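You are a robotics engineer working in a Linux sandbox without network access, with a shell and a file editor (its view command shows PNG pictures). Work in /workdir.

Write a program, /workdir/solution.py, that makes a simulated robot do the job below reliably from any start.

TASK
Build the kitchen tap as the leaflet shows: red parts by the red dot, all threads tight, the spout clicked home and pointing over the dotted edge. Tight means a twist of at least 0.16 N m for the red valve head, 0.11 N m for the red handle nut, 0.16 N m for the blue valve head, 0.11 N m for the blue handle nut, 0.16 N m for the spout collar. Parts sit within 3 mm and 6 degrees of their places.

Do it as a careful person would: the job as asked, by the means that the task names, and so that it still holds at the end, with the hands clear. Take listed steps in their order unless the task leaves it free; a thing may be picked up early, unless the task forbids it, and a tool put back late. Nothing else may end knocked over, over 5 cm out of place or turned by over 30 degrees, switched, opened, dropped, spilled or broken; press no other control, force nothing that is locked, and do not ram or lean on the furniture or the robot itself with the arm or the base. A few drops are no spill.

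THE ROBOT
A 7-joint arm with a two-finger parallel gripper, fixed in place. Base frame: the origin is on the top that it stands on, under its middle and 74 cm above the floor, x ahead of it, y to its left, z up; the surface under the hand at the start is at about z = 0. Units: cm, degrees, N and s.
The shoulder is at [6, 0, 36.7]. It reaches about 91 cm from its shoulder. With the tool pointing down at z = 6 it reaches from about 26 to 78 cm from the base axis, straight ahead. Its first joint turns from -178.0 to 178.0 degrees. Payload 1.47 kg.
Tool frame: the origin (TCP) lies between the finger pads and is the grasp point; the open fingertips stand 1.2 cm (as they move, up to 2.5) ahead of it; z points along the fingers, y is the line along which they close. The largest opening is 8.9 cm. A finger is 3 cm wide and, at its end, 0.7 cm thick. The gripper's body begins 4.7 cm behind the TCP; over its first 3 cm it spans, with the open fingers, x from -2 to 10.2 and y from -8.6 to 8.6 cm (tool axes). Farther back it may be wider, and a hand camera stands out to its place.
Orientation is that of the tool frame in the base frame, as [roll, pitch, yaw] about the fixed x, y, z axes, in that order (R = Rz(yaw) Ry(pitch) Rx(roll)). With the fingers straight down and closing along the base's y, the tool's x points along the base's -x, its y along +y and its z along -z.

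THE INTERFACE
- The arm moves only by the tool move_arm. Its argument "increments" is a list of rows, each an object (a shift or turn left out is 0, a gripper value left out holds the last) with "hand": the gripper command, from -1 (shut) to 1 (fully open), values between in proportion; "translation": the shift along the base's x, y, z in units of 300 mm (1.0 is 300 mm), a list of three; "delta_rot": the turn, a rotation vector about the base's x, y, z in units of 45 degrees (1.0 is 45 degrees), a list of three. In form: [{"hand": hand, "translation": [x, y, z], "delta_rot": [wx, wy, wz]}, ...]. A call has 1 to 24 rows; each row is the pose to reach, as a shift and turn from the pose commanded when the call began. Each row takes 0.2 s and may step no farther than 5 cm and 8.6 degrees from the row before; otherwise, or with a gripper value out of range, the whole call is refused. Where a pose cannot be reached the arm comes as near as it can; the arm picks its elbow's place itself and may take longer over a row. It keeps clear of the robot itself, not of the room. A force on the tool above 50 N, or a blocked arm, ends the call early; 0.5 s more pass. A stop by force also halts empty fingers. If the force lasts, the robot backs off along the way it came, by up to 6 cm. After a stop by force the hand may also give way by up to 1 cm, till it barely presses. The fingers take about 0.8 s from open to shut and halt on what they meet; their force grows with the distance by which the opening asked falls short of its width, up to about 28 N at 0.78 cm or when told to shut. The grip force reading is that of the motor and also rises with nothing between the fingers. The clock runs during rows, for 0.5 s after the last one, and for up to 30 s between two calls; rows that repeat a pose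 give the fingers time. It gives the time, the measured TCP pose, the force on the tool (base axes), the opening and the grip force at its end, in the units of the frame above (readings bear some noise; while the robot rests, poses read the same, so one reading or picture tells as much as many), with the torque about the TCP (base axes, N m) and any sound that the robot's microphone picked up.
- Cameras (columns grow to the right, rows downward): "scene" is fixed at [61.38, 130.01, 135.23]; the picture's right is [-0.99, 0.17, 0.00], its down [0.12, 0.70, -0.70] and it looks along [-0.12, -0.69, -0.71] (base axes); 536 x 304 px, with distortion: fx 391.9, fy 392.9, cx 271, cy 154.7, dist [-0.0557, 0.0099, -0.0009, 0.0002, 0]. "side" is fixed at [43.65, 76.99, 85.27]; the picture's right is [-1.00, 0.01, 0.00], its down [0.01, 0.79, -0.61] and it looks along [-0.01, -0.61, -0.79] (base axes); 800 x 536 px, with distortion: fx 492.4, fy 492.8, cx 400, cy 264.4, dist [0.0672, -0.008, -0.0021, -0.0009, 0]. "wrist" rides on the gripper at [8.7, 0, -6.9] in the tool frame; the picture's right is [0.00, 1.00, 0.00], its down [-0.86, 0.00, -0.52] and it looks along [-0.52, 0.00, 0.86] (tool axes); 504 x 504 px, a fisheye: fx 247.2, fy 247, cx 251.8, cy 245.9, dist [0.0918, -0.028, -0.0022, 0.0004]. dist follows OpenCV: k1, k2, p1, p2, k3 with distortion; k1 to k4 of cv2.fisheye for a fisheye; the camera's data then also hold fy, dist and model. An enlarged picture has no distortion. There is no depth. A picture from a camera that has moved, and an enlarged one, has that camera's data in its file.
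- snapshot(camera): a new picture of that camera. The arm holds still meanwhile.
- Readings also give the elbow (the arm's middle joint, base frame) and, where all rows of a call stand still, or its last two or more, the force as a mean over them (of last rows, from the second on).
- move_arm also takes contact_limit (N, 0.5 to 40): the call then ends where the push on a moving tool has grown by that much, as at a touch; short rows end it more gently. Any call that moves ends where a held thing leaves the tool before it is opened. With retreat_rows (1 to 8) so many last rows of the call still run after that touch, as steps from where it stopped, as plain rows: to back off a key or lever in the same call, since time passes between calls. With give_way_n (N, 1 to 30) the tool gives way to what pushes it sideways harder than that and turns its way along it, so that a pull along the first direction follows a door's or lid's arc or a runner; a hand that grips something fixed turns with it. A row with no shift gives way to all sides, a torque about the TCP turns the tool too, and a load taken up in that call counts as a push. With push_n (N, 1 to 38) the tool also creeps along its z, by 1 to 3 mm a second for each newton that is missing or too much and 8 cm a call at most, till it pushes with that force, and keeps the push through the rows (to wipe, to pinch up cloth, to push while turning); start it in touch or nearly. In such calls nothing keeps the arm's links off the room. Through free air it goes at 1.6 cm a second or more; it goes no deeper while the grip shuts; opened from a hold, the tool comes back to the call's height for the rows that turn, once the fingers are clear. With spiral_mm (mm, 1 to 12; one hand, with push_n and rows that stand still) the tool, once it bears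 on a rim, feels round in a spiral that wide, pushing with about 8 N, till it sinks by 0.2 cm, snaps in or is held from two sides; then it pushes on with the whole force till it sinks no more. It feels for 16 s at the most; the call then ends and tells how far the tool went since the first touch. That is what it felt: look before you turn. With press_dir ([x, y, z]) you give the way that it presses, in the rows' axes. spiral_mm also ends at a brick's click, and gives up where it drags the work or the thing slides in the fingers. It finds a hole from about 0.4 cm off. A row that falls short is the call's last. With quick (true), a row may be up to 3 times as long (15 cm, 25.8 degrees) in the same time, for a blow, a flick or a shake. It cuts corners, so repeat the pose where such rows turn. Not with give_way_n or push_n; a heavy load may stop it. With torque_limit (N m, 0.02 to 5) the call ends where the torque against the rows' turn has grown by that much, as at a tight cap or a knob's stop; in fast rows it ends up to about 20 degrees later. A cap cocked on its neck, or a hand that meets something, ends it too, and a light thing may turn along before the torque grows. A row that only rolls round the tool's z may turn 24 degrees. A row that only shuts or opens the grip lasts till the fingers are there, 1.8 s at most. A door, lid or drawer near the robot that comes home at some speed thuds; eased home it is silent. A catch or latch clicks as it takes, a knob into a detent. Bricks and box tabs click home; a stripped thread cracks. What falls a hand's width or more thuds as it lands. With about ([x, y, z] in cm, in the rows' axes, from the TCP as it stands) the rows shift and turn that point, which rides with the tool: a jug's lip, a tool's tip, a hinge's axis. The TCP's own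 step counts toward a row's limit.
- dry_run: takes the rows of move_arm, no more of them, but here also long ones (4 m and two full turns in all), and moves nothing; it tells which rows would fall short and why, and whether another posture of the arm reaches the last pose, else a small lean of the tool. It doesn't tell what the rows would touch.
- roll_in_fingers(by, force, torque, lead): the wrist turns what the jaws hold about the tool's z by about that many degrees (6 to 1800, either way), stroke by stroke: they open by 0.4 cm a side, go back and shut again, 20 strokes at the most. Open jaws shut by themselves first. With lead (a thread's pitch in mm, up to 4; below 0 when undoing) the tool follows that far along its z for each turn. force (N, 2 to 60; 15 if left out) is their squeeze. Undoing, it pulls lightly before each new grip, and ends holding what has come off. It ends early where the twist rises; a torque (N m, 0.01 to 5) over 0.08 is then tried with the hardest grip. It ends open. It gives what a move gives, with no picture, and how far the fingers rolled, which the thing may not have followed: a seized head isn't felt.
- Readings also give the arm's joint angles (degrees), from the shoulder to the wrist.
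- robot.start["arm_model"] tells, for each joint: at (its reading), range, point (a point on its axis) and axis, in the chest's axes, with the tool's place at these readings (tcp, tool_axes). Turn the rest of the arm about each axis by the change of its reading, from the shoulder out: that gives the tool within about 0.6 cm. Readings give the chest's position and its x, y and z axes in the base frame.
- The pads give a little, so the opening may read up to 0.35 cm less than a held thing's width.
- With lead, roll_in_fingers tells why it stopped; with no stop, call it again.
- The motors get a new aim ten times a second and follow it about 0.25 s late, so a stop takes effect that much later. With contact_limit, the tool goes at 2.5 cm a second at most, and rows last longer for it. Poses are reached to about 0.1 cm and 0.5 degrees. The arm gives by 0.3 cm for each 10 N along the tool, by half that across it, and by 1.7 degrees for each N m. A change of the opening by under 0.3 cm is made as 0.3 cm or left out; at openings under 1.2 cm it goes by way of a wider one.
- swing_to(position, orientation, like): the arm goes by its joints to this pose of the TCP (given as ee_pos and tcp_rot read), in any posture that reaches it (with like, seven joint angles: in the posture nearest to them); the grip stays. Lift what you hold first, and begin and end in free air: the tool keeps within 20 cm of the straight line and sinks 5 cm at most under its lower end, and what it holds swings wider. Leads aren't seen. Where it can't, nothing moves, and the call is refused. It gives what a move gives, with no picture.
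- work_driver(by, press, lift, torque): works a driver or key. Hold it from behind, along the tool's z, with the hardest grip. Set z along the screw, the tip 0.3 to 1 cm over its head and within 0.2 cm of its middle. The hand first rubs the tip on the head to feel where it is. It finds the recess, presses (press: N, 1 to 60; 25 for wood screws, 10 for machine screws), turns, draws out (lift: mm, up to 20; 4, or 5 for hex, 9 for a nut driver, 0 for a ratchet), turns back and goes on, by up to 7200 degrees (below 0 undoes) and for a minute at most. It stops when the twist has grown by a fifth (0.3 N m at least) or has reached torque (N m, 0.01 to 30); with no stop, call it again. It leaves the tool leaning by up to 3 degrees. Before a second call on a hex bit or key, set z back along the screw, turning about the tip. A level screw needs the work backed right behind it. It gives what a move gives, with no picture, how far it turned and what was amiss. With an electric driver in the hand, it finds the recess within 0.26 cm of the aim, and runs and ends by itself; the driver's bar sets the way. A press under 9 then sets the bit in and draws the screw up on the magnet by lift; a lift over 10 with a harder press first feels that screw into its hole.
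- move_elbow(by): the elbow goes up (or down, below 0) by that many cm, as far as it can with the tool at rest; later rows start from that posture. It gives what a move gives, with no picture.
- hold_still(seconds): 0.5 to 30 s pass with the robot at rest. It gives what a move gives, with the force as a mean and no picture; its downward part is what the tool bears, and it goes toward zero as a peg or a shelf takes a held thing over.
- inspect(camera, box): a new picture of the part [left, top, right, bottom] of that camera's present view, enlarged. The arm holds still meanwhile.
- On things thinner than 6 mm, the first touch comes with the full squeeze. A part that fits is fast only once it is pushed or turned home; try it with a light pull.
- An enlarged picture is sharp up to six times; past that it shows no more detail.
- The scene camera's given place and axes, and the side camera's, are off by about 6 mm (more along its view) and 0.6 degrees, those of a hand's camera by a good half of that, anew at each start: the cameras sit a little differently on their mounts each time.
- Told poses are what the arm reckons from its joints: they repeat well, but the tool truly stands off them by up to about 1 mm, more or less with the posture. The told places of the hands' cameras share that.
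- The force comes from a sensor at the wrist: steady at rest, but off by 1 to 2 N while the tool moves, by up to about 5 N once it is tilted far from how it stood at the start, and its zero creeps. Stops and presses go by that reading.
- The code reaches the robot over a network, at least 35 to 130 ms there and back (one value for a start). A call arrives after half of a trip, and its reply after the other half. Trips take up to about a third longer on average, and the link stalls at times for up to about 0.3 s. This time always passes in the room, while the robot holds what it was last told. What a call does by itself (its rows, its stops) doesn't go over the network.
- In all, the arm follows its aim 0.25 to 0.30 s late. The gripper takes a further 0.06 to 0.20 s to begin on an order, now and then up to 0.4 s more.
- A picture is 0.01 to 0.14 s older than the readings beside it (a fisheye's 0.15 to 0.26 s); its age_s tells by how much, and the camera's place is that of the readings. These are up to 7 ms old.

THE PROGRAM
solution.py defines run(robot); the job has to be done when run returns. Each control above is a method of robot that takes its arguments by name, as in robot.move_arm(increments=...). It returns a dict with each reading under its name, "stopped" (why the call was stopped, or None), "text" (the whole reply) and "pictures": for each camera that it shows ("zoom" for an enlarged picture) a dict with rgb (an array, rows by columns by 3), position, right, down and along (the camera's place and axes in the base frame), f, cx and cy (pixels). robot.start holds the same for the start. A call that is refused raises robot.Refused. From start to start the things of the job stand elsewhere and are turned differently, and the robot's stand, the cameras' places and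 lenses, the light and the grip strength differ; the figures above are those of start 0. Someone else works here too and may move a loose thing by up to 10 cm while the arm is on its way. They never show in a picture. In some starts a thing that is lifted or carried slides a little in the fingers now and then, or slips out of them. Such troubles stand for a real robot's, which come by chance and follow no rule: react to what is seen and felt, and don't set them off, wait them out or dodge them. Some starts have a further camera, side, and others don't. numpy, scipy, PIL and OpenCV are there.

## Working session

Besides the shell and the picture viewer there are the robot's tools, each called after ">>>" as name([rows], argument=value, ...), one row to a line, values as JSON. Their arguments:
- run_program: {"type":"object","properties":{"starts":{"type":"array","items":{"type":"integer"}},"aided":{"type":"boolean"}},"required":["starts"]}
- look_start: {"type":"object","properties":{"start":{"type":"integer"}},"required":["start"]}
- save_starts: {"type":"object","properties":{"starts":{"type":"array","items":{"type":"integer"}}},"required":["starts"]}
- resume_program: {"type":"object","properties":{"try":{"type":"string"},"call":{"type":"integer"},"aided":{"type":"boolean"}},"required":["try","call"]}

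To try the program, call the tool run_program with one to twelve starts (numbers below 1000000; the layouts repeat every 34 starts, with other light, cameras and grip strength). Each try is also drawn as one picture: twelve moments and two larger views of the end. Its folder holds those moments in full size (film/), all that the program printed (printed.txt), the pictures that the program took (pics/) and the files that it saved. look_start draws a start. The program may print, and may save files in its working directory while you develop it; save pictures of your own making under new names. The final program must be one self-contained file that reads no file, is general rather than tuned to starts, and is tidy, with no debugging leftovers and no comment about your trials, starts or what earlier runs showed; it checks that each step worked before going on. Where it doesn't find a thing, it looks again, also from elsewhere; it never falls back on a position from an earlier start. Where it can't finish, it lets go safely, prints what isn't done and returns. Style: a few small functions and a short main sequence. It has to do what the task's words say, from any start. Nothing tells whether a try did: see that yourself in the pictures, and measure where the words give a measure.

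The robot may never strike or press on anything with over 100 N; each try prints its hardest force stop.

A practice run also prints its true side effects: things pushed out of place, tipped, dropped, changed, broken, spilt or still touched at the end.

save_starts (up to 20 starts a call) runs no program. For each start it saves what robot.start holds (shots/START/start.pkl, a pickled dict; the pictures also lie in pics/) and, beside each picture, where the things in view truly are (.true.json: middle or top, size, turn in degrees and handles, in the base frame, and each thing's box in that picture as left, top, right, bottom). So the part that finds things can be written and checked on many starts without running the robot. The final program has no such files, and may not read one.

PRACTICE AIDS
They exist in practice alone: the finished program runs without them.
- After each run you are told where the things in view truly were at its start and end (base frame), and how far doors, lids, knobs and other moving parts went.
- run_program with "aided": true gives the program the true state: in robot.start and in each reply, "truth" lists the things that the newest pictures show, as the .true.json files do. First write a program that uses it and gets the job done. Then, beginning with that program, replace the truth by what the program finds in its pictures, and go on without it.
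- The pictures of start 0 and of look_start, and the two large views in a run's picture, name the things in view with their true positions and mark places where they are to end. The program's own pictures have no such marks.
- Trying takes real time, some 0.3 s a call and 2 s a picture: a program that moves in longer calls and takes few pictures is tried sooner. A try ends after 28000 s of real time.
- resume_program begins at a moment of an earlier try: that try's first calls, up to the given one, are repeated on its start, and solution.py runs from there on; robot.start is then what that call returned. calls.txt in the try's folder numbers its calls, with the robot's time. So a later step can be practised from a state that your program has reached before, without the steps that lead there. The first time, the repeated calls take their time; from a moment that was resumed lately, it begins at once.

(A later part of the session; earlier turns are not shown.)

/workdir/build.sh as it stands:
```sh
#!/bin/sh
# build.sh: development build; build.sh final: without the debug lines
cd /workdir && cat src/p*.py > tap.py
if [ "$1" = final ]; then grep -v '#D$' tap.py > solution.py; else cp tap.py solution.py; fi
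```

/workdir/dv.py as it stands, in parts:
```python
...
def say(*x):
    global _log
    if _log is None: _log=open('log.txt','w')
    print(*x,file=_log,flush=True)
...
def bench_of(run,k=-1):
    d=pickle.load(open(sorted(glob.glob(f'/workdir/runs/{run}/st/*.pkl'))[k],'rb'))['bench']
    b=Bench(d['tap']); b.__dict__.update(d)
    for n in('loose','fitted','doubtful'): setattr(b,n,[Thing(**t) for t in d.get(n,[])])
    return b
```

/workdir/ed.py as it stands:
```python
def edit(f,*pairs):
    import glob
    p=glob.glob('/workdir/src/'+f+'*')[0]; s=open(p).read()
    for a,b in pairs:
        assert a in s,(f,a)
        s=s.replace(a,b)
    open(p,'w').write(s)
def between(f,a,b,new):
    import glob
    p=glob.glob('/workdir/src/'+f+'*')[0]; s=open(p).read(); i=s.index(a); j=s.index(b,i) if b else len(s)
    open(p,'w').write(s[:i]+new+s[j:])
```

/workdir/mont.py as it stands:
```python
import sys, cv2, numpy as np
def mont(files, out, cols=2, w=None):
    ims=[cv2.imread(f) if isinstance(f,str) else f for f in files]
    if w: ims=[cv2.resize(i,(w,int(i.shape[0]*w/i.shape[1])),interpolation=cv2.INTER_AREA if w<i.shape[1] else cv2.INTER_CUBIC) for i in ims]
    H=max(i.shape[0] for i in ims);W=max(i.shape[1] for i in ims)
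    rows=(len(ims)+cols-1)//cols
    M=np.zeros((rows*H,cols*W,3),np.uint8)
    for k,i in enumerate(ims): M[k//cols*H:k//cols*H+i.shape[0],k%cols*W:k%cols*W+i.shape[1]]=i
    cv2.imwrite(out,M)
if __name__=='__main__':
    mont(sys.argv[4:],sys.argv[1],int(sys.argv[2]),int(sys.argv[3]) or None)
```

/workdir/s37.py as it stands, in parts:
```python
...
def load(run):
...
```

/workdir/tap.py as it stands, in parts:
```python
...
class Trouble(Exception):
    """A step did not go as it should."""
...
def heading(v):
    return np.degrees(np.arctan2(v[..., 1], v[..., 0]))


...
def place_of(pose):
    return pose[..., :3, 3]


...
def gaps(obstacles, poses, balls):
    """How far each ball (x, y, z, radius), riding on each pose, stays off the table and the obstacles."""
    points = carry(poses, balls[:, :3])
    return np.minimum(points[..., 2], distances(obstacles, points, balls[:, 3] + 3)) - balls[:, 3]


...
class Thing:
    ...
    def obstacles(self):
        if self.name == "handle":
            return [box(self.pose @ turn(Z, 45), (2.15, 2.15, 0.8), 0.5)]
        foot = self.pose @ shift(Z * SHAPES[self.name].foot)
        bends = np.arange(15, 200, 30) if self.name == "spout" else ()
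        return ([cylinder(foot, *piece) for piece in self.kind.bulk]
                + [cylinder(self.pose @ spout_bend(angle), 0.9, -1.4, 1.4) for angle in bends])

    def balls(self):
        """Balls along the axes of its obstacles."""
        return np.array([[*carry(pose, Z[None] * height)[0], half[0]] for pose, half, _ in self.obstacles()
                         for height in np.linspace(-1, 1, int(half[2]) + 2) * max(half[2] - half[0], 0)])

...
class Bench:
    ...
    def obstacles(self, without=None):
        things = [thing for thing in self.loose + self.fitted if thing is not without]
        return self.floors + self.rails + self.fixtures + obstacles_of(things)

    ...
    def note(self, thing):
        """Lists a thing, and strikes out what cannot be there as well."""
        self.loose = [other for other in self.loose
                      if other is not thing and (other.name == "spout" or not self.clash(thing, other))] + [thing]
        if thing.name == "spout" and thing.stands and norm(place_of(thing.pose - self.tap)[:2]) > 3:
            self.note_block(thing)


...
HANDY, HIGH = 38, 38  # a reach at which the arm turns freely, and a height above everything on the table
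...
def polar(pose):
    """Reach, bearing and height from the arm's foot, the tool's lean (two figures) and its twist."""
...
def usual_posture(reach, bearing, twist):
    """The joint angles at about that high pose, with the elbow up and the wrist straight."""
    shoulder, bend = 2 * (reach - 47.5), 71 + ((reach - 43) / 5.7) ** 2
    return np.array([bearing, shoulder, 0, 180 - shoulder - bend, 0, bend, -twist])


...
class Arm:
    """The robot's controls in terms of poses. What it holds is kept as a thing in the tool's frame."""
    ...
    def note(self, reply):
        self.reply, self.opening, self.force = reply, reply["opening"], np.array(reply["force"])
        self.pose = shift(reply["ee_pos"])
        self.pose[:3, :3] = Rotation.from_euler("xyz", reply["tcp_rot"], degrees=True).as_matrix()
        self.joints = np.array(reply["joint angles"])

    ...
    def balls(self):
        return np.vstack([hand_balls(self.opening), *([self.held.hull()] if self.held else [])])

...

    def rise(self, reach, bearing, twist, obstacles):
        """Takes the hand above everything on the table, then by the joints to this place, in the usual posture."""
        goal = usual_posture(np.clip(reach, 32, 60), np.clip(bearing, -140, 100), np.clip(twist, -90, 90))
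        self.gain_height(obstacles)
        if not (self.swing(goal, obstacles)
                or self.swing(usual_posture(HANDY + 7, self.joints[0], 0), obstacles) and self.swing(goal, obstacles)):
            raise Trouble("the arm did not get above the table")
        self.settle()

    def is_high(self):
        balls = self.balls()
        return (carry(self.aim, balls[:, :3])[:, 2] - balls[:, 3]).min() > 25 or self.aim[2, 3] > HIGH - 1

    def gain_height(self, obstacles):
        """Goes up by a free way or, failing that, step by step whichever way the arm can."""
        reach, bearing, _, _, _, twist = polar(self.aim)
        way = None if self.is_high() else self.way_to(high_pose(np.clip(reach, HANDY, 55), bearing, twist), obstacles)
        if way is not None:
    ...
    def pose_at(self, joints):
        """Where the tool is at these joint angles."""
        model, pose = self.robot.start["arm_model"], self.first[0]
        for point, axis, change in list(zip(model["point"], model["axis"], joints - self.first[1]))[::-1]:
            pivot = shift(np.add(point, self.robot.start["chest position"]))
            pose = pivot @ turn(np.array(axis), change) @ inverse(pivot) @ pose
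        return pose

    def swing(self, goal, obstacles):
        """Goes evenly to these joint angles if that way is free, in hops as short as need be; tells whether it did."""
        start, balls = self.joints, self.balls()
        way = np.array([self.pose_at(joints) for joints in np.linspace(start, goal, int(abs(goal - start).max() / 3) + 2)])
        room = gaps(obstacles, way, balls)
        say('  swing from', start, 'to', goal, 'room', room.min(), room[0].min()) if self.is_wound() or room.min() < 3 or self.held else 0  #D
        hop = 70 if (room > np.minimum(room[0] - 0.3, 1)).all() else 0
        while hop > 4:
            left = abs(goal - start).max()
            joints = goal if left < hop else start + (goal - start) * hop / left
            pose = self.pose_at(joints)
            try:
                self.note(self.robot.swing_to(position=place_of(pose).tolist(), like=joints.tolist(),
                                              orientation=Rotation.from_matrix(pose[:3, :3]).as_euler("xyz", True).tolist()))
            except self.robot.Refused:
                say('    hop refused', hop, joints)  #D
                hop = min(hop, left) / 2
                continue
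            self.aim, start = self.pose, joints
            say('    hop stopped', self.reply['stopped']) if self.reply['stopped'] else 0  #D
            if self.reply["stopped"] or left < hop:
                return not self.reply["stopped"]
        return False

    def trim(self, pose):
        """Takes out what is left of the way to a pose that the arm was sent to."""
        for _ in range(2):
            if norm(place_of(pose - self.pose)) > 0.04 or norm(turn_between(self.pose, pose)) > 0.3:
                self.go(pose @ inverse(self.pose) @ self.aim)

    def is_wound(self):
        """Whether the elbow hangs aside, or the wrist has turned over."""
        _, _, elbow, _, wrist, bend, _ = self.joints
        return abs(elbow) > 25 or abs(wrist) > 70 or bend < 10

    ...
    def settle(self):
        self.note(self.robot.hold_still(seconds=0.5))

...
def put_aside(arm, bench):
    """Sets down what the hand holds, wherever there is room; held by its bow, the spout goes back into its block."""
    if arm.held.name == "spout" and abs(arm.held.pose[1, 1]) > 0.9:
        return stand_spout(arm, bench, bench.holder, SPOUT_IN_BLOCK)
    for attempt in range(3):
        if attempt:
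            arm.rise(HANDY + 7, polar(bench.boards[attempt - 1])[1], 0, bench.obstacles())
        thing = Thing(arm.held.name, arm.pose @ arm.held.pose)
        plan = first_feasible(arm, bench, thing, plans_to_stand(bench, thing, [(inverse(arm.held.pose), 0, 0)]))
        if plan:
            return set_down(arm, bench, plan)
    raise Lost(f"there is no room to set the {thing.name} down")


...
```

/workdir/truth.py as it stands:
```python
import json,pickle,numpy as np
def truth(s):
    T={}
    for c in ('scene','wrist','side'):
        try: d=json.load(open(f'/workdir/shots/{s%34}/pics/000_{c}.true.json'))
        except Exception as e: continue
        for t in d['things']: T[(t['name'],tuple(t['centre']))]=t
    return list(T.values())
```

```bash
cd /workdir; cat s46.py; cat dev.py; cat dbg.py; cat ed.py; cat lg.sh; cat dv.py
```

```text
from tap import *
import glob,re,pickle
class R:
    start=pickle.load(open('shots/0/start.pkl','rb')); Refused=Exception
arm=Arm(R)
for r in (32,38,45,54,60): print(r,usual_posture(r,20,10).round(1),polar(arm.pose_at(usual_posture(r,20,10))).round(1))
# elbow model
for r,z in ((23,38),(26,38),(29,38),(32,38),(23,25),(26,25),(23,15),(30,45)):
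    print(r,z,[int(np.isfinite(effort(from_polar(np.array([[r,b,z,0,0,0.]]))))[0]) for b in range(-90,0,5)])
Q=set()
for f in glob.glob('runs/0[12]*/log.txt'):
    for m in re.finditer(r'(?:dry|swing from) (\[[-\d., ]+\])',open(f).read()):
        q=eval(m.group(1))
        if len(q)==7: Q.add(tuple(q))
balls=hand_balls(8.9); res=[]
for q in Q:
    q=np.array(q); P=arm.pose_at(q); low=lambda P:(carry(P,balls[:,:3])[...,2]-balls[:,3]).min()
    if low(P)>22:
        b=polar(P)[1]
        res.append((min(low(arm.pose_at(j)) for j in np.linspace(q,usual_posture(38,b,0),12))-low(P),min(low(arm.pose_at(j)) for j in np.linspace(q,usual_posture(45,q[0],0),12))-low(P),low(P),q))
res.sort(key=lambda r:r[0]); print(len(Q),len(res))
for r in res[:12]: print(np.round(r[:3],1),r[3])
"resuming a development run from a saved state"
import os,glob,pickle,re,numpy as np
def add_picture(robot):
    if robot.start['clock']>0.5:
        pics=robot.snapshot(camera='wrist')['pictures']; r=dict(robot.start); r['pictures']=pics; robot.start=r
def resume(arm,G):
    clock=arm.robot.start['clock']
    if clock<0.5: return None
    start=re.search(r'start(\d+)',os.getcwd()).group(1)
    files=sorted(glob.glob(f'/workdir/runs/*_start{start}/st/{clock:07.1f}.pkl'))
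    d=pickle.load(open(files[-1],'rb'))
    arm.mount,arm.aim,arm.asked=d['mount'],d['aim'],d['asked']
    b=G['Bench'](d['bench']['tap']); b.__dict__.update(d['bench'])
    for k in('loose','fitted','doubtful'): setattr(b,k,[G['Thing'](**t) for t in d['bench'].get(k,[])])
    return b
def skip(k):
    import json
    start=re.search(r'start(\d+)',os.getcwd()).group(1)
    return k in json.load(open('/workdir/skip.json')).get(start,[])
def dry(k):
    import json
    start=re.search(r'start(\d+)',os.getcwd()).group(1)
    return k in json.load(open('/workdir/skip.json')).get('dry'+start,[])
def drops(arm,bench,G):
    "practice of the recovery: lets go of chosen parts on the way"
    import json
    from dbg import say
    start=re.search(r'start(\d+)',os.getcwd()).group(1)
    todo=json.load(open('/workdir/skip.json')).get('drop'+start,[]); rng=np.random.default_rng(int(start)); follow=arm.follow
    def f(poses,**k):
        todo_k=[t for t in todo if t[0]==len(bench.fitted)]
        if arm.held and todo_k and len(poses)>7 and not k and np.linalg.norm(poses[-1][:2,3]-arm.aim[:2,3])>5:
            todo.remove(todo_k[0]); d=np.linalg.norm(poses[:,:2,3]-poses[-1][:2,3],axis=1); n=int(np.argmin(abs(d-todo_k[0][1])))
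            follow(poses[:n+1]); todo_k[0][1]<2.5 and follow([G['shift'](G['turn'](G['Z'],rng.uniform(0,360))[:3,0]*todo_k[0][1])@arm.aim]*3); a=arm.asked; say('DROP',arm.held.name,G['local'](bench.tap,(arm.pose@arm.held.pose)[:3,3]))
            arm.asked=arm.held.kind.width+1; follow([arm.aim]); arm.asked=a; follow([arm.aim]*4); arm.settle()
            return False
        return follow(poses,**k)
    arm.follow=f
def go_on(arm,bench,G):
    from dbg import state
    drops(arm,bench,G)
    try:
        for name, side in G['LEAFLET'][len(bench.fitted):]:
            state(arm, bench, f'{name} {side}')
            if skip(len(bench.fitted)): bench.fitted.append(G['Thing'](name, G['shift'](-G['Z'] * 50))); continue
            G['fit_part'](arm, bench, name, side); bench.fitted.append(G['Thing'](name, bench.seat(name, side)))
        state(arm, bench, 'aim')
        if bench.fitted[-1].pose[2,3]>0: G['aim_spout'](arm,bench)
        state(arm, bench, 'end')
    except RuntimeError as e: return print(e)
    print('BUILT'); G['withdraw'](arm,bench)
"development logging; lines that use it are stripped from the final program"
import re,os,sys,time,pickle,numpy as np,cv2
np.set_printoptions(precision=2,suppress=True,linewidth=250,legacy='1.25')
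LIVE='/runs/' in os.getcwd(); T0=time.time(); clock=[0]; count=[0]
LIMIT=[float(v) for v in open('/workdir/limit.txt').read().split()]; troubles=[0]
def say(*x):
    x=[round(float(v),2) if isinstance(v,(float,np.floating)) else v for v in x]
    if LIVE:
        with open('log.txt','a') as f: print(*x,file=f)
        if x[0]=='TROUBLE': troubles[0]+=1
        if time.time()-T0>LIMIT[0] or troubles[0]>=LIMIT[1]: raise RuntimeError('dev limit')
    elif os.environ.get('SAY'): print(*x)
def extra(r): return ' '.join(l for l in r['text'].split('\n') if not re.match(r'(clock|ee_pos|tcp_rot|force|torque|opening|grasp_force|joint|elbow|chest|mean|stopped in)',l))[:200]
def draw(view,shape,pose,size=300):
    im=(255*(view.rgb[...,::-1]/255.)**.8).astype(np.uint8); k=size/im.shape[1]; im=cv2.resize(im,(size,size),interpolation=cv2.INTER_AREA)
    p=shape.outline((view.eye-pose[:3,3])@pose[:3,:3])[0]
    for u in (view.project(p[::3]@pose[:3,:3].T+pose[:3,3])+.5)*k-.5:
        if abs(u).max()<3000: cv2.circle(im,(int(u[0]*16),int(u[1]*16)),9,(0,255,0),-1,cv2.LINE_AA,4)
    return im
def keep(views,thing,tag=''):
    if not LIVE: return
    SH=sys._getframe(1).f_globals['SHAPES']; os.makedirs('k',exist_ok=True)
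    for v in views:
        im=draw(v,SH[thing.name],thing.pose); cv2.putText(im,f'{count[0]} {tag} {thing.name} {thing.score:.2f}',(2,12),0,.45,(0,0,255)); cv2.imwrite(f'k/{count[0]:03d}.jpg',im)
        pickle.dump(dict(name=thing.name,pose=thing.pose,tag=tag,v=dict(pose=v.pose,f=v.f,centre=v.centre,pixel=v.pixel,jpg=cv2.imencode('.png',v.rgb)[1],clear=np.packbits(v.clear))),open(f'k/{count[0]:03d}.pkl','wb')); count[0]+=1
    say('   [k',count[0]-1,']')
def keep_views(views,bench):
    if LIVE: pickle.dump((bench.tap,[dict(pose=v.pose,f=v.f,centre=v.centre,pixel=v.pixel,jpg=cv2.imencode('.png',v.rgb)[1],clear=np.packbits(v.clear)) for v in views]),open(f'survey{bench.surveys}.pkl','wb'))
def state(arm,bench,tag):
    "what a resumed run needs"
    say('==',tag,'clock',arm.reply['clock'],'real',int(time.time()-T0))
    if LIVE:
        os.makedirs('st',exist_ok=True); d=dict(bench.__dict__); d.pop('guesses',0)
        for k in('loose','fitted','doubtful'): d[k]=[t.__dict__ for t in d[k]]
        pickle.dump(dict(bench=d,mount=arm.mount,aim=arm.aim,asked=arm.asked,clock=arm.reply['clock']),open(f"st/{arm.reply['clock']:07.1f}.pkl",'wb'))
def edit(f,*pairs):
    import glob
    p=glob.glob('/workdir/src/'+f+'*')[0]; s=open(p).read()
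    for a,b in pairs:
        assert a in s,(f,a)
        s=s.replace(a,b)
    open(p,'w').write(s)
def between(f,a,b,new):
    import glob
    p=glob.glob('/workdir/src/'+f+'*')[0]; s=open(p).read(); i=s.index(a); j=s.index(b,i) if b else len(s)
    open(p,'w').write(s[:i]+new+s[j:])
#!/bin/sh
# compact view of a log
grep -v "^      \|\[k \|^places" runs/$1/log.txt | sed -e 's/array(//g; s/\])/]/g; s/  */ /g; s/\[ /[/g; s/ \]/]/g; s/ ,/,/g; s/\b0\.\([0-9]\)/.\1/g; s/-0\.\([],  ]\)/0\1/g' -e "s/'//g" | cut -c1-${2:-200}
"dev helpers"
import sys,glob,re,pickle,time; sys.path.insert(0,'/workdir')
from tap import *
from mont import mont
from truth import truth
np.set_printoptions(precision=2,suppress=True,linewidth=190)
KIND={'chrome rosette':'rosette','fibre gasket':'gasket','valve plunger':'plunger','chrome shroud':'shroud','cross handle':'handle','red valve head':'red head','blue valve head':'blue head','red handle nut':'red nut','blue handle nut':'blue nut','spout collar':'collar'}
def dataset(s): return pickle.load(open(glob.glob(f'/workdir/runs/00[68]_start{s}/views.pkl')[0],'rb'))
STARTS=[0,1,2,4,5,7,10,11,13,14,16,18,23,25,27,31]
def mk(v,mount=np.eye(4),z=1.0):
    A=np.array([v['right'],v['down'],v['along']]).T; d=A@[(252-v['cx'])/v['f'],(252-v['cy'])/v['f'],1]
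    hand=()
    if 'R' in v:
        P=shift(v['p']); P[:3,:3]=v['R']; b=hand_balls(8.9); b=b[b[:,2]>-7]; hand=np.column_stack([carry(P,b[:,:3]),b[:,3]])
    return View(v,(z-v['position'][2])/d[2],mount,hand)
def overlay(view,items,crop=None,size=400,gamma=.7):
    im=(255*(view.rgb[...,::-1]/255.)**gamma).astype(np.uint8); o=np.zeros(2); k=size/im.shape[1]
    if crop is not None:
        c=view.project(np.array(crop[0],float)); h=crop[1]/local(view.pose,np.array(crop[0],float))[2]*view.f; k=size/(2*h); o=c-h
    im=cv2.warpAffine(im,np.array([[k,0,-o[0]*k],[0,k,-o[1]*k]]),(size,size),flags=cv2.INTER_CUBIC)
    for sh,pose in items:
        sh=SHAPES[sh] if isinstance(sh,str) else sh
        p,_,w=sh.outline(local(pose,view.eye))
        for u in (view.project(carry(pose,p[::2]))-o)*k:
            if abs(u).max()<3000: cv2.circle(im,(int(u[0]*16),int(u[1]*16)),10,(0,255,0),-1,cv2.LINE_AA,4)
    return im
def tpose(t): return shift(t['centre'])@turn(Z,t['yaw'])@turn(Y,t['tilt'])
def mount(s):
    x=np.load(f'/workdir/cal{s}.npy'); return shift(x[:3])@turn(np.degrees(x[3:6]))
def parfit(make,x0,views,spans,free=None):
    "make(x)->(shape,pose); fits x by edges"
    x=np.array(x0,float); logs=[v.logs() for v in views]
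    from scipy.spatial import cKDTree
    for span in spans:
        sh,pose=make(x); J=[];r=[];W=[]
        alt=[make(x+0.02*np.eye(len(x))[k]) for k in range(len(x))]
        for v,L in zip(views,logs):
            p,a,w,o,c=edges_in(v,sh,pose,span)
            if len(p)==0: continue
            cols=[]
            for s2,p2 in alt:
                q=carry(p2,s2.outline(local(p2,v.eye))[0]); d,i=cKDTree(q).query(p)
                cols.append(np.clip(((q[i]-p)*a).sum(1)/0.02,-2,2)*(d<.15))
            J.append(np.array(cols).T); r.append(o); W.append(w*c)
        J=np.vstack(J);r=np.hstack(r);W=np.hstack(W); st=np.zeros(len(x))
        for _ in range(5):
            T=J.T*W/(1+((r-J@st)/(span/3))**2); st=np.linalg.solve(T@J+.02*np.eye(len(x)),T@r)
        x+=st
    return x
def loadpic(f,M=np.eye(4),z=3):
    import json
    j=json.load(open(f[:-4]+'.json')); j['rgb']=cv2.imread(f)[...,::-1].copy(); j['position']=np.array(j['position']); return mk(j,M,z)
def devarm(robot,M):
    if 'wrist' not in (robot.start.get('pictures') or {}):
        r=robot.hold_still(seconds=.5); r['pictures']=robot.snapshot(camera='wrist')['pictures']; robot.start=r
    a=Arm(robot); a.mount=M; return a
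_log=None
def say(*x):
    global _log
    if _log is None: _log=open('log.txt','w')
    print(*x,file=_log,flush=True)
def extra(r): return ' '.join(l for l in r['text'].split('\n') if not re.match(r'(clock|ee_pos|tcp_rot|force|torque|opening|grasp_force|joint|elbow|chest|mean|stopped in)',l))[:300]
def shapefit(make,x0,groups,spans):
    "groups: [(pose,views)], all poses fitted along with the shape's figures"
    from scipy.spatial import cKDTree
    x=np.array(x0,float); poses=[g[0] for g in groups]; n=len(x)
    for span in spans:
        sh=make(x); alt=[make(x+0.01*np.eye(n)[k]) for k in range(n)]; J=[];r=[];W=[]
        for gi,(_,views) in enumerate(groups):
            pose=poses[gi]
            for v in views:
                p,a,w,o,c=edges_in(v,sh,pose,span)
                if len(p)==0: continue
                B=np.zeros((len(p),n+6*len(groups)))
                for k,s2 in enumerate(alt):
                    q=carry(pose,s2.outline(local(pose,v.eye))[0]); d,i=cKDTree(q).query(p); B[:,k]=np.clip(((q[i]-p)*a).sum(1)/0.01,-2,2)*(d<.04)
                B[:,n+6*gi:n+6*gi+6]=np.hstack([a,np.radians(np.cross(p-place_of(pose),a))*10])
                J.append(B); r.append(o); W.append(w*c)
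        J=np.vstack(J);r=np.hstack(r);W=np.hstack(W); st=np.zeros(J.shape[1])
        for _ in range(5):
            T=J.T*W/(1+((r-J@st)/(span/3))**2); st=np.linalg.solve(T@J+.02*np.eye(len(st)),T@r)
        x+=st[:n]; poses=[shift(st[n+6*g:n+6*g+3])@turned(P,10*st[n+6*g+3:n+6*g+6]) for g,P in enumerate(poses)]
    return x,poses
def profile_view(v,P,h,rmax=2,k=130,gamma=.55,shape=None):
    ax=axis_of(P); e=unit(np.cross(ax,v.eye-place_of(P))); foot=place_of(P)-ax*h/2
    hs=np.arange(-.5,h+.5,1/k); rs=np.arange(-rmax,rmax,1/k)
    im=cv2.remap(v.rgb,np.float32(v.project(foot+hs[None,:,None]*ax+rs[:,None,None]*e)),None,1); im=(255*(im[...,::-1]/255.)**gamma).astype(np.uint8).copy()
    for a in np.arange(0,h+.5,.5): cv2.putText(im,f'{a:g}',(int((a+.5)*k)-5,24),0,.4,(0,255,255)); cv2.line(im,(int((a+.5)*k),0),(int((a+.5)*k),10),(0,255,255))
    if shape is not None:
        for s in(-1,1): cv2.polylines(im,[np.int32([((p[1]+h/2+.5)*k,(s*p[0]+rmax)*k) for p in shape.profile])],False,(0,255,0))
    return im
def unpack(d):
    v=View.__new__(View); v.pose,v.f,v.centre,v.pixel=d['pose'],d['f'],d['centre'],d['pixel']; v.rgb=cv2.imdecode(d['jpg'],1)
    v.clear=np.unpackbits(d['clear'])[:v.rgb.shape[0]*v.rgb.shape[1]].reshape(v.rgb.shape[:2]); v.told=v.pose; return v
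def survey_of(run,n=1):
    T,V=pickle.load(open(f'/workdir/runs/{run}/survey{n}.pkl','rb')); return T,[unpack(d) for d in V]
def kept(run,n):
    d=pickle.load(open(f'/workdir/runs/{run}/k/{n:03d}.pkl','rb')); return Thing(d['name'],d['pose']),unpack(d['v'])
def bench_of(run,k=-1):
    d=pickle.load(open(sorted(glob.glob(f'/workdir/runs/{run}/st/*.pkl'))[k],'rb'))['bench']
    b=Bench(d['tap']); b.__dict__.update(d)
    for n in('loose','fitted','doubtful'): setattr(b,n,[Thing(**t) for t in d.get(n,[])])
    return b
```

```bash
cd /workdir; for s in 76 77 78; do echo == $s; ./lg.sh 027_start$s 220 | tail -22; done; cat runs/027_start7[678]/printed.txt | tail -20
```

```text
== 76
 swing from [15.7 -5. 1.3 114. .1 70.9 -.1] to [-78.36 -5. 0. 113.88 0. 71.12 0.] room .45 26.06
TROUBLE the arm did not get above the table [15.7, -5.0, 1.3, 114.0, .1, 70.9, -.1]
 swing from [15.7 -5. 1.3 114. .1 70.9 -.1] to [19.93 -5. 0. 113.88 0. 71.12 0.] room 26.06 26.06
 swing from [17. -5. 2.8 114. .3 70.9 -.3] to [-78.36 -5. 0. 113.88 0. 71.12 0.] room .45 28.07
 swing from [17. -5. 2.8 114. .3 70.9 -.3] to [17. -5. 0. 113.88 0. 71.12 0.] room 26.01 28.07
 swing from [15.6 -5. 1.4 114. .1 70.9 -.2] to [-78.36 -5. 0. 113.88 0. 71.12 0.] room .45 26.06
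TROUBLE the arm did not get above the table [15.6, -5.0, 1.4, 114.0, .1, 70.9, -.2]
 swing from [15.6 -5. 1.4 114. .1 70.9 -.2] to [19.93 -5. 0. 113.88 0. 71.12 0.] room 26.06 26.06
 swing from [17. -5. 2.9 113.9 .3 70.9 -.2] to [-78.36 -5. 0. 113.88 0. 71.12 0.] room .44 28.15
 swing from [17. -5. 2.9 113.9 .3 70.9 -.2] to [17. -5. 0. 113.88 0. 71.12 0.] room 26.01 28.15
 swing from [15.5 -5.1 1.5 113.9 .1 71. -.1] to [-78.36 -5. 0. 113.88 0. 71.12 0.] room .46 26.09
TROUBLE the arm did not get above the table [15.5, -5.1, 1.5, 113.9, .1, 71.0, -.1]
 swing from [15.5 -5.1 1.5 113.9 .1 71. -.1] to [19.93 -5. 0. 113.88 0. 71.12 0.] room 26.09 26.09
 swing from [16.8 -4.9 3. 113.9 .2 70.9 -.2] to [-78.36 -5. 0. 113.88 0. 71.12 0.] room .43 28.06
 swing from [16.8 -4.9 3. 113.9 .2 70.9 -.2] to [16.8 -5. 0. 113.88 0. 71.12 0.] room 25.87 28.06
 swing from [15.3 -5. 1.5 113.8 .2 71. -.2] to [-78.36 -5. 0. 113.88 0. 71.12 0.] room .44 25.91
TROUBLE the arm did not get above the table [15.3, -5.0, 1.5, 113.8, .2, 71.0, -.2]
 swing from [15.3 -5. 1.5 113.8 .2 71. -.2] to [19.93 -5. 0. 113.88 0. 71.12 0.] room 25.91 25.91
 swing from [16.7 -5. 3. 113.8 .4 71. -.5] to [-78.36 -5. 0. 113.88 0. 71.12 0.] room .44 27.99
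 swing from [16.7 -5. 3. 113.8 .4 71. -.5] to [16.7 -5. 0. 113.88 0. 71.12 0.] room 25.8 27.99
 swing from [15.1 -5. 1.5 113.9 .2 71. -.2] to [-78.36 -5. 0. 113.88 0. 71.12 0.] room .45 25.77
TROUBLE the arm did not get above the table [15.1, -5.0, 1.5, 113.9, .2, 71.0, -.2]
== 77
TROUBLE the arm did not get above the table [-49.8, 11.3, -21.1, 95.3, -175.7, -74.4, 123.0]
 swing from [-49.8 11.3 -21.1 95.3 -175.7 -74.4 123.] to [-59.64 -31. 0. 136.28 0. 74.72 0.] room -.65 14.06
 swing from [-49.8 11.3 -21.1 95.3 -175.7 -74.4 123.] to [-49.8 -5. 0. 113.88 0. 71.12 0.] room -2.4 14.06
TROUBLE the arm did not get above the table [-49.8, 11.3, -21.1, 95.3, -175.7, -74.4, 123.0]
 swing from [-49.8 11.3 -21.1 95.3 -175.7 -74.4 123.] to [-59.64 -31. 0. 136.28 0. 74.72 0.] room -.65 14.06
 swing from [-49.8 11.3 -21.1 95.3 -175.7 -74.4 123.] to [-49.8 -5. 0. 113.88 0. 71.12 0.] room -2.4 14.06
TROUBLE the arm did not get above the table [-49.8, 11.3, -21.1, 95.3, -175.7, -74.4, 123.0]
 swing from [-49.8 11.3 -21.1 95.3 -175.7 -74.4 123.] to [-59.64 -31. 0. 136.28 0. 74.72 0.] room -.65 14.06
 swing from [-49.8 11.3 -21.1 95.3 -175.7 -74.4 123.] to [-49.8 -5. 0. 113.88 0. 71.12 0.] room -2.4 14.06
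TROUBLE the arm did not get above the table [-49.8, 11.3, -21.1, 95.3, -175.7, -74.4, 123.0]
 swing from [-49.8 11.3 -21.1 95.3 -175.7 -74.4 123.] to [-59.64 -31. 0. 136.28 0. 74.72 0.] room -.65 14.06
 swing from [-49.8 11.3 -21.1 95.3 -175.7 -74.4 123.] to [-49.8 -5. 0. 113.88 0. 71.12 0.] room -2.4 14.06
TROUBLE the arm did not get above the table [-49.8, 11.3, -21.1, 95.3, -175.7, -74.4, 123.0]
 swing from [-49.8 11.3 -21.1 95.3 -175.7 -74.4 123.] to [-59.64 -31. 0. 136.28 0. 74.72 0.] room -.65 14.06
 swing from [-49.8 11.3 -21.1 95.3 -175.7 -74.4 123.] to [-49.8 -5. 0. 113.88 0. 71.12 0.] room -2.4 14.06
TROUBLE the arm did not get above the table [-49.8, 11.3, -21.1, 95.3, -175.7, -74.4, 123.0]
 swing from [-49.8 11.3 -21.1 95.3 -175.7 -74.4 123.] to [-59.64 -31. 0. 136.28 0. 74.72 0.] room -.65 14.06
 swing from [-49.8 11.3 -21.1 95.3 -175.7 -74.4 123.] to [-49.8 -5. 0. 113.88 0. 71.12 0.] room -2.4 14.06
TROUBLE the arm did not get above the table [-49.8, 11.3, -21.1, 95.3, -175.7, -74.4, 123.0]
 swing from [-49.8 11.3 -21.1 95.3 -175.7 -74.4 123.] to [-59.64 -31. 0. 136.28 0. 74.72 0.] room -.65 14.06
 swing from [-49.8 11.3 -21.1 95.3 -175.7 -74.4 123.] to [-49.8 -5. 0. 113.88 0. 71.12 0.] room -2.4 14.06
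TROUBLE the arm did not get above the table [-49.8, 11.3, -21.1, 95.3, -175.7, -74.4, 123.0]
== 78
TROUBLE the arm did not get above the table [57.3, 31.1, -84.2, 97.1, -148.9, -81.3, 118.2]
 swing from [57.3 31.1 -84.2 97.1 -148.9 -81.3 118.2] to [-.11 -31. 0. 136.28 0. 74.72 0.] room -2.96 7.13
 swing from [57.3 31.1 -84.2 97.1 -148.9 -81.3 118.2] to [57.3 -5. 0. 113.88 0. 71.12 0.] room -3.02 7.13
TROUBLE the arm did not get above the table [57.3, 31.1, -84.2, 97.1, -148.9, -81.3, 118.2]
 swing from [57.3 31.1 -84.2 97.1 -148.9 -81.3 118.2] to [-.11 -31. 0. 136.28 0. 74.72 0.] room -2.96 7.13
 swing from [57.3 31.1 -84.2 97.1 -148.9 -81.3 118.2] to [57.3 -5. 0. 113.88 0. 71.12 0.] room -3.02 7.13
TROUBLE the arm did not get above the table [57.3, 31.1, -84.2, 97.1, -148.9, -81.3, 118.2]
 swing from [57.3 31.1 -84.2 97.1 -148.9 -81.3 118.2] to [-.11 -31. 0. 136.28 0. 74.72 0.] room -2.96 7.13
 swing from [57.3 31.1 -84.2 97.1 -148.9 -81.3 118.2] to [57.3 -5. 0. 113.88 0. 71.12 0.] room -3.02 7.13
TROUBLE the arm did not get above the table [57.3, 31.1, -84.2, 97.1, -148.9, -81.3, 118.2]
 swing from [57.3 31.1 -84.2 97.1 -148.9 -81.3 118.2] to [-.11 -31. 0. 136.28 0. 74.72 0.] room -2.96 7.13
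 swing from [57.3 31.1 -84.2 97.1 -148.9 -81.3 118.2] to [57.3 -5. 0. 113.88 0. 71.12 0.] room -3.02 7.13
TROUBLE the arm did not get above the table [57.3, 31.1, -84.2, 97.1, -148.9, -81.3, 118.2]
 swing from [57.3 31.1 -84.2 97.1 -148.9 -81.3 118.2] to [-.11 -31. 0. 136.28 0. 74.72 0.] room -2.96 7.13
 swing from [57.3 31.1 -84.2 97.1 -148.9 -81.3 118.2] to [57.3 -5. 0. 113.88 0. 71.12 0.] room -3.02 7.13
TROUBLE the arm did not get above the table [57.3, 31.1, -84.2, 97.1, -148.9, -81.3, 118.2]
 swing from [57.3 31.1 -84.2 97.1 -148.9 -81.3 118.2] to [-.11 -31. 0. 136.28 0. 74.72 0.] room -2.96 7.13
 swing from [57.3 31.1 -84.2 97.1 -148.9 -81.3 118.2] to [57.3 -5. 0. 113.88 0. 71.12 0.] room -3.02 7.13
TROUBLE the arm did not get above the table [57.3, 31.1, -84.2, 97.1, -148.9, -81.3, 118.2]
 swing from [57.3 31.1 -84.2 97.1 -148.9 -81.3 118.2] to [-.11 -31. 0. 136.28 0. 74.72 0.] room -2.96 7.13
 swing from [57.3 31.1 -84.2 97.1 -148.9 -81.3 118.2] to [57.3 -5. 0. 113.88 0. 71.12 0.] room -3.02 7.13
TROUBLE the arm did not get above the table [57.3, 31.1, -84.2, 97.1, -148.9, -81.3, 118.2]
Trying again: the arm did not get above the table
Trying again: the arm did not get above the table
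Trying again: the arm did not get above the table
Trying again: the arm did not get above the table
Trying again: the arm did not get above the table
dev limit
Trying again: the fingers did not close on the collar
Looking for the collar again
Trying again: the arm did not get above the table
Trying again: the arm did not get above the table
Trying again: the arm did not get above the table
Trying again: the arm did not get above the table
Trying again: the arm did not get above the table
Trying again: the arm did not get above the table
Trying again: the arm did not get above the table
Trying again: the arm did not get above the table
Trying again: the arm did not get above the table
Trying again: the arm did not get above the table
Trying again: the arm did not get above the table
dev limit
```

```bash
cd /workdir; cp -r src src_bak9; cat > e1.py <<'EOF'
from ed import *
between('p5','    def rise(self','    def is_high','''    def rise(self, reach, bearing, twist, obstacles):
        """Takes the hand above everything on the table, then by the joints to this place, in the usual posture.

        Where that way is not free, the arm first draws itself in and straightens its wrist there.
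        """
        goal = usual_posture(np.clip(reach, 32, 60), np.clip(bearing, -140, 100), np.clip(twist, -90, 90))
        self.gain_height(obstacles)
        if not self.swing([goal], obstacles):
            bearings = [self.joints[0], *(polar(self.aim)[1] + np.array([0, 40, -40, 80, -80]))]
            drawn_in = [usual_posture(near, np.clip(way, -140, 100), 0) for way in bearings for near in (HANDY, 32)]
            if not any(self.swing([np.hstack([posture[:4], self.joints[4:]]), posture], obstacles) for posture in drawn_in):
                raise Trouble("the arm did not get above the table")
            if self.swing([usual_posture(HANDY, goal[0], 0)], obstacles):
                self.swing([goal], obstacles)
        self.settle()

''')
between('p5','    def swing(self','    def trim','''    def swing(self, postures, obstacles):
        """Goes evenly through these sets of joint angles if that way is free; tells whether it did."""
        legs = list(zip([self.joints, *postures], postures))
        way = [self.pose_at(joints) for a, b in legs for joints in np.linspace(a, b, int(abs(b - a).max() / 3) + 2)]
        room = gaps(obstacles, np.array(way), self.balls())
        say('  swing from', self.joints, 'to', postures[-1], 'room', room.min(), room[0].min()) if self.is_wound() or room.min() < 3 or self.held else 0  #D
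        return (room > np.minimum(room[0] - 0.3, 1)).all() and all(self.hop(*leg) for leg in legs)

    def hop(self, start, goal):
        """Goes from one set of joint angles to another in hops as short as need be; tells whether it got there."""
        longest = 70
        while longest > 4:
            left = abs(goal - start).max()
            joints = goal if left < longest else start + (goal - start) * longest / left
            pose = self.pose_at(joints)
            try:
                self.note(self.robot.swing_to(position=place_of(pose).tolist(), like=joints.tolist(),
                                              orientation=Rotation.from_matrix(pose[:3, :3]).as_euler("xyz", True).tolist()))
            except self.robot.Refused:
                say('    hop refused', longest, joints)  #D
                longest = min(longest, left) / 2
                continue
            self.aim, start = self.pose, joints
            say('    hop stopped', self.reply['stopped']) if self.reply['stopped'] else 0  #D
            if self.reply["stopped"] or left < longest:
                return not self.reply["stopped"]
        return False

''')
edit('p8',('arm.rise(HANDY + 7, polar(bench.boards','arm.rise(HANDY, polar(bench.boards'))
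EOF
./py e1.py; ./build.sh; cat > s49.py <<'EOF'
from dv import *
import glob,re,pickle
class R:
    start=pickle.load(open('shots/0/start.pkl','rb')); Refused=Exception
arm=Arm(R)
def setq(q): arm.joints=np.array(q,float); arm.pose=arm.aim=arm.pose_at(arm.joints)
trace=[]
def hop(a,b): setq(b); trace.append(b.round().astype(int).tolist()); return True
arm.hop=hop; arm.settle=lambda:0; arm.gain_height=lambda o:0
for run,q,goal in (('027_start76',[15.7,-5,1.3,114,.1,70.9,-.1],(45,-78)),('027_start77',[-49.8,11.3,-21.1,95.3,-175.7,-74.4,123.0],(32,-59.6)),('027_start78',[57.3,31.1,-84.2,97.1,-148.9,-81.3,118.2],(32,0))):
    b=bench_of(run); setq(q); trace.clear()
    print(run,polar(arm.pose), 'tap',place_of(b.tap),heading(b.tap[:3,0]))
    try: arm.rise(*goal,0,b.obstacles()); print(trace)
    except Trouble as t: print(t)
# all logged postures
bad=0;n=0;det=0
for f in glob.glob('runs/02*/log.txt'):
    run=f.split('/')[1]
    try: b=bench_of(run)
    except Exception: continue
    Q={tuple(eval(m.group(1))) for m in re.finditer(r'(?:dry|TROUBLE[^\[]*) (\[[-\d., ]+\])',open(f).read())}
    for q in Q:
        if len(q)!=7: continue
        setq(q)
        if not arm.is_high(): continue
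        n+=1; trace.clear()
        try: arm.rise(45,polar(b.boards[n%2])[1],0,b.obstacles()); det+=len(trace)>1
        except Trouble as t: bad+=1; print(run,q,polar(arm.pose).round())
print(n,det,bad)
EOF
./py s49.py
```

```text
027_start76 [45.2  17.01 37.87  0.06 -0.09  0.07] tap [36.9  -8.56  0.  ] 44.94124421990781
[[16, -19, 0, 127, 0, 71, 0], [16, -19, 0, 127, 0, 72, 0], [-78, -19, 0, 127, 0, 72, 0], [-78, -5, 0, 114, 0, 71, 0]]
027_start77 [ 37.99 -67.52  37.93   0.15   0.16  52.85] tap [36.94 -8.64 -0.  ] 45.071519950760305
[[-50, -19, 0, 127, -176, -74, 123], [-50, -19, 0, 127, 0, 72, 0], [-60, -19, 0, 127, 0, 72, 0], [-60, -31, 0, 136, 0, 75, 0]]
027_start78 [38.02 -0.8  38.03 -0.01  0.38 31.27] tap [32.3  30.01 -0.  ] 89.94741234914925
[[57, -19, 0, 127, -149, -81, 118], [57, -19, 0, 127, 0, 72, 0], [0, -19, 0, 127, 0, 72, 0], [0, -31, 0, 136, 0, 75, 0]]Traceback (most recent call last):
  File "/workdir/s49.py", line 21, in <module>
    Q={tuple(eval(m.group(1))) for m in re.finditer(r'(?:dry|TROUBLE[^\[]*) (\[[-\d., ]+\])',open(f).read())}
             ~~~~^^^^^^^^^^^^
  File "<string>", line 1
    [20.53  7.17  4.49]
     ^^^^^^^^^^^
SyntaxError: invalid syntax. Perhaps you forgot a comma?
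```

```bash
cd /workdir; sed -i 's/Q={tuple(eval(m.group(1))) for m in re.finditer(r\(.*\),open(f).read())}/Q={tuple(eval(m.group(1))) for m in re.finditer(r\1,open(f).read()) if "," in m.group(1)}/' s49.py; ./py s49.py | tail -20; ./lg.sh 027_start77 200 | grep -n -m1 -B25 TROUBLE.*above | cut -c1-200
```

```text
027_start76 [45.2  17.01 37.87  0.06 -0.09  0.07] tap [36.9  -8.56  0.  ] 44.94124421990781
[[16, -19, 0, 127, 0, 71, 0], [16, -19, 0, 127, 0, 72, 0], [-78, -19, 0, 127, 0, 72, 0], [-78, -5, 0, 114, 0, 71, 0]]
027_start77 [ 37.99 -67.52  37.93   0.15   0.16  52.85] tap [36.94 -8.64 -0.  ] 45.071519950760305
[[-50, -19, 0, 127, -176, -74, 123], [-50, -19, 0, 127, 0, 72, 0], [-60, -19, 0, 127, 0, 72, 0], [-60, -31, 0, 136, 0, 75, 0]]
027_start78 [38.02 -0.8  38.03 -0.01  0.38 31.27] tap [32.3  30.01 -0.  ] 89.94741234914925
[[57, -19, 0, 127, -149, -81, 118], [57, -19, 0, 127, 0, 72, 0], [0, -19, 0, 127, 0, 72, 0], [0, -31, 0, 136, 0, 75, 0]]
60 21 0
153- examined blue nut [-28.17 14.85 2.08] [(blue nut, .39, 8, .06), (blue nut, .46, 24, .09)]
154- bedded 24.83 [-.03 .03 -.16] .46 .41
155- last look [6.49 -18.09 2.06] moved [-.01 -.02 .06] .37 .34 hold [.16 -.59 2.18] tool [17.52 -89.03 4.25 -4.43 13.53 17.97] False
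156- gripped 2.25 27.3 off [0. -.03 -.01] F [-.3 -.3 0.]
157- in hand ([0., -.01, .14], [0., 1., 0], .58) ([-.01, -.01, .15], [0., 1., 0], .58) 
158- set down [-.11 .04 0.] at [-23.77 6.57 2.] .56
159- examined blue nut [-23.77 6.57 2.] [(blue nut, .41, 13, .14), (blue nut, .31, 20, .08)]
160- bedded 13.72 [.02 -.04 -.07] .41 .4
161- last look [15.6 -20.82 2.08] moved [.01 -.01 .04] .39 .39 hold [0. 0. 1.97] tool [22.94 -65.23 4.05 -.22 .2 4.94] True
162- gripped 2.25 28.2 off [.08 -.05 -.08] F [-.1 -.4 -.1]
163- in hand ([-.01, .02, -.07], [0., 0., 0.], .37) ([-.35, 0, .98], [0, 24., 0.], .22) 
164- peck [0. 0.] height 13.9 off [.01 -.04] F [-3.2 1.2 7.9]
165- rolled -.31 3.45 [-.3 -.2 -.1] [35.7, 163.9] fingers rolled: 1080.0 strokes: 7
166- rolled -.65 3.4 [-.5 0. .2] [53.6, 175.0] fingers rolled: 920.0 strokes: 6
167- rolled -.71 3.35 [-.2 -.1 .2] [31.3, 112.8] fingers rolled: 132.0 strokes: 3 stopped: the twist at the wrist rose to the torque asked for
168- felt blue nut 13.08 off [-.06 .03] open .0
169-== red nut 1 clock 1797.5 real 2594
170- examined red nut [-33.78 -1.29 2.07] [(red nut, .5, 0, .12), (red nut, .46, 22, .15)]
171- bedded .88 [0 0 -.01] .5 .5
172- last look [13.93 -33.41 2.03] moved [.01 -.02 .03] .38 .39 hold [.49 .49 2.16] tool [33.99 -75.65 4.19 -39.71 -23.36 -59.32] False
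173- gripped 2.25 28.3 off [.08 -.06 -.05] F [.2 -.5 2.1]
174- in hand ([.07, .03, -.08], [0., 0, 0.], .42) ([.42, .02, -.33], [0., 0, 0.], .61) SLID
175- set down [.03 -.09 .68] at [-23.77 -2.62 2.67] .11
176- swing from [-49.8 11.3 -21.1 95.2 -175.7 -74.5 123.] to [-59.64 -31. 0. 136.28 0. 74.72 0.] room -.89 14.06
177- swing from [-49.8 11.3 -21.1 95.2 -175.7 -74.5 123.] to [-49.8 -5. 0. 113.88 0. 71.12 0.] room -2.4 14.06
178:TROUBLE the arm did not get above the table [-49.8, 11.3, -21.1, 95.2, -175.7, -74.5, 123.0]
```

```bash
cd /workdir; ./lg.sh 027_start78 200 | grep -n -m1 -B32 TROUBLE.*above | cut -c1-200; echo; ./lg.sh 027_start76 200 | grep -n -m1 -B16 TROUBLE.*above | cut -c1-200
```

```text
68- bedded .83 [0 0. 0.] .67 .68
69- last look [17.08 52.25 2.15] moved [.01 -.01 .01] .64 .65 hold [0 0. 2.19] tool [53.43 78.01 4.35 .28 .56 -2.95] True
70- gripped 2.91 17.8 off [-.01 -.02 -.17] F [.8 .2 .2]
71- in hand ([-.03, .04, .04], [0, 0., 0.], .6) ([-.17, .03, .31], [0, 4., 0.], .54) 
72- socket seen [0 -.03 0.] .5
73- peck [0. 0.] height 7.27 off [-.03 .06] F [-1.9 -.5 6.6]
74- felt gasket 7.14 off [.03 .02] open 2.69
75-== collar 0 clock 584.1 real 858
76- examined collar [-43.4 -6.47 1.49] [(collar, .68, 23, .11), (collar, .69, 23, .11), (shroud, .3, 25, 2.49), (shroud, .2, 86, 2.91)]
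77- bedded 23.12 [-.02 .03 -.69] .69 .15
78- last look [38.75 -13.36 1.58] moved [0. 0. -.01] .7 .72 hold [.32 -.09 2.] tool [36.3 -21.34 3.3 8.26 7.19 47.01] False
79- gripped 3.55 26.4 off [-.01 -.07 .1] F [1.5 .4 -.7]
80- in hand ([.08, -.05, -.09], [0, -1., 0], .64) ([.11, -.05, -.11], [-1., 0, 0], .64) 
81- set down [.01 -.07 .06] at [-30.05 .64 2.19] .43
82- swing from [56.7 -27.2 -43.1 126.4 -18.8 75.1 96.4] to [-.09 -31. 0. 136.28 0. 74.72 0.] room 7.61 7.61
83- examined collar [-30.05 .64 2.19] [(collar, .67, 0, .11), (collar, .23, 13, .25), (handle, .2, 4, .19), (shroud, .13, 85, 2.24)]
84- bedded .4 [0 -.01 0.] .67 .67
85- last look [31.59 .04 2.13] moved [.01 .01 .01] .67 .7 hold [0. 0. 1.71] tool [25.59 .09 3.85 .2 .08 -.07] True
86- gripped .0 22.0 off [.03 .01 .01] F [.7 .4 0.]
87-TROUBLE the fingers did not close on the collar [-1.6, 16.5, 1.7, 168.6, 1.2, -5.0, -1.1]
88- examined collar [-29.96 .68 2.13] []
89- examined collar [-37.41 -16.63 1.25] [(collar, .19, 90, 1.27)]
90- examined collar [18.85 15.73 1.53] []
91- swing from [49.7 -4.3 36. 111.9 2.8 71.9 -2.5] to [98.72 25. 0. 75.1 0. 79.9 -25.] room 19.35 19.35
92- examined collar [-35.06 2.13 2.07] [(collar, .62, 0, .04), (collar, .2, 13, .28), (shroud, .08, 91, 1.52)]
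93- bedded .29 [0 0 0.] .62 .61
94- last look [30.16 -5.06 2.11] moved [.02 0 .01] .64 .68 hold [.22 -.13 1.76] tool [24.94 -12.03 3.87 -1.88 -6.58 -17.93] False
95- gripped 3.68 27.3 off [.03 -.05 .03] F [-.1 -.2 .4]
96- in hand ([.07, .02, -.08], [0, 0., 0], .71) ([.09, .02, -.09], [0, 0., 0], .71) 
97- set down [.01 -.02 .06] at [-30.06 -2.36 2.18] .15
98- swing from [57.3 31.1 -84.2 97.1 -148.9 -81.3 118.2] to [-.11 -31. 0. 136.28 0. 74.72 0.] room -2.96 7.13
99- swing from [57.3 31.1 -84.2 97.1 -148.9 -81.3 118.2] to [57.3 -5. 0. 113.88 0. 71.12 0.] room -3.02 7.13
100:TROUBLE the arm did not get above the table [57.3, 31.1, -84.2, 97.1, -148.9, -81.3, 118.2]

41- last look [50.55 15.25 3.09] moved [0. 0. -.01] .6 .62 hold [0 0. 3.28] tool [47.09 18.87 6.37 .24 .03 -3.86] True
42- gripped .61 27.6 off [.03 .07 -.02] F [.1 .6 -.2]
43- in hand ([-.03, -.04, .04], [0., 0., 0], .47) ([-.29, -.03, .86], [0., 1., 0], .42) 
44- peck [0. 0.] height 5.88 off [-.05 -.05] F [.1 .8 -.1]
45- felt plunger 5.88 off [.06 .01] open .0
46-== gasket -1 clock 441.5 real 760
47- examined gasket [37.17 15.22 2.16] [(gasket, .62, 0, .03), (collar, .12, 23, .59)]
48- bedded .82 [0. 0. 0.] .62 .63
49- last look [52.48 28.46 2.13] moved [.01 0 -.01] .61 .58 hold [0 0. 2.19] tool [54.51 31.46 4.32 .27 .29 -1.49] True
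50- gripped 2.93 17.9 off [-.02 -.04 -.22] F [.3 .7 -.1]
51- in hand ([0, -.02, -.09], [0., -1., 0.], .13) ([-.23, -.04, -.38], [0, -1., 0.], .6) SLID
52-TROUBLE the gasket has slid in the fingers [-26.6, -3.4, -5.0, 166.2, 1.4, 16.5, -2.6]
53- swing from [-26.5 -19.2 -4.3 127.5 -1.5 71.4 .3] to [19.93 -5. 0. 113.88 0. 71.12 0.] room 8.93 8.93
54- swing from [17.6 -5. 2. 113.9 .3 71. -.5] to [-78.36 -5. 0. 113.88 0. 71.12 0.] room .45 27.89
55- swing from [17.6 -5. 2. 113.9 .3 71. -.5] to [17.6 -5. 0. 113.88 0. 71.12 0.] room 26.43 27.89
56- swing from [16.5 -4.9 1.1 113.8 .1 71. -.2] to [-78.36 -5. 0. 113.88 0. 71.12 0.] room .43 26.44
57:TROUBLE the arm did not get above the table [16.5, -4.9, 1.1, 113.8, .1, 71.0, -.2]
```

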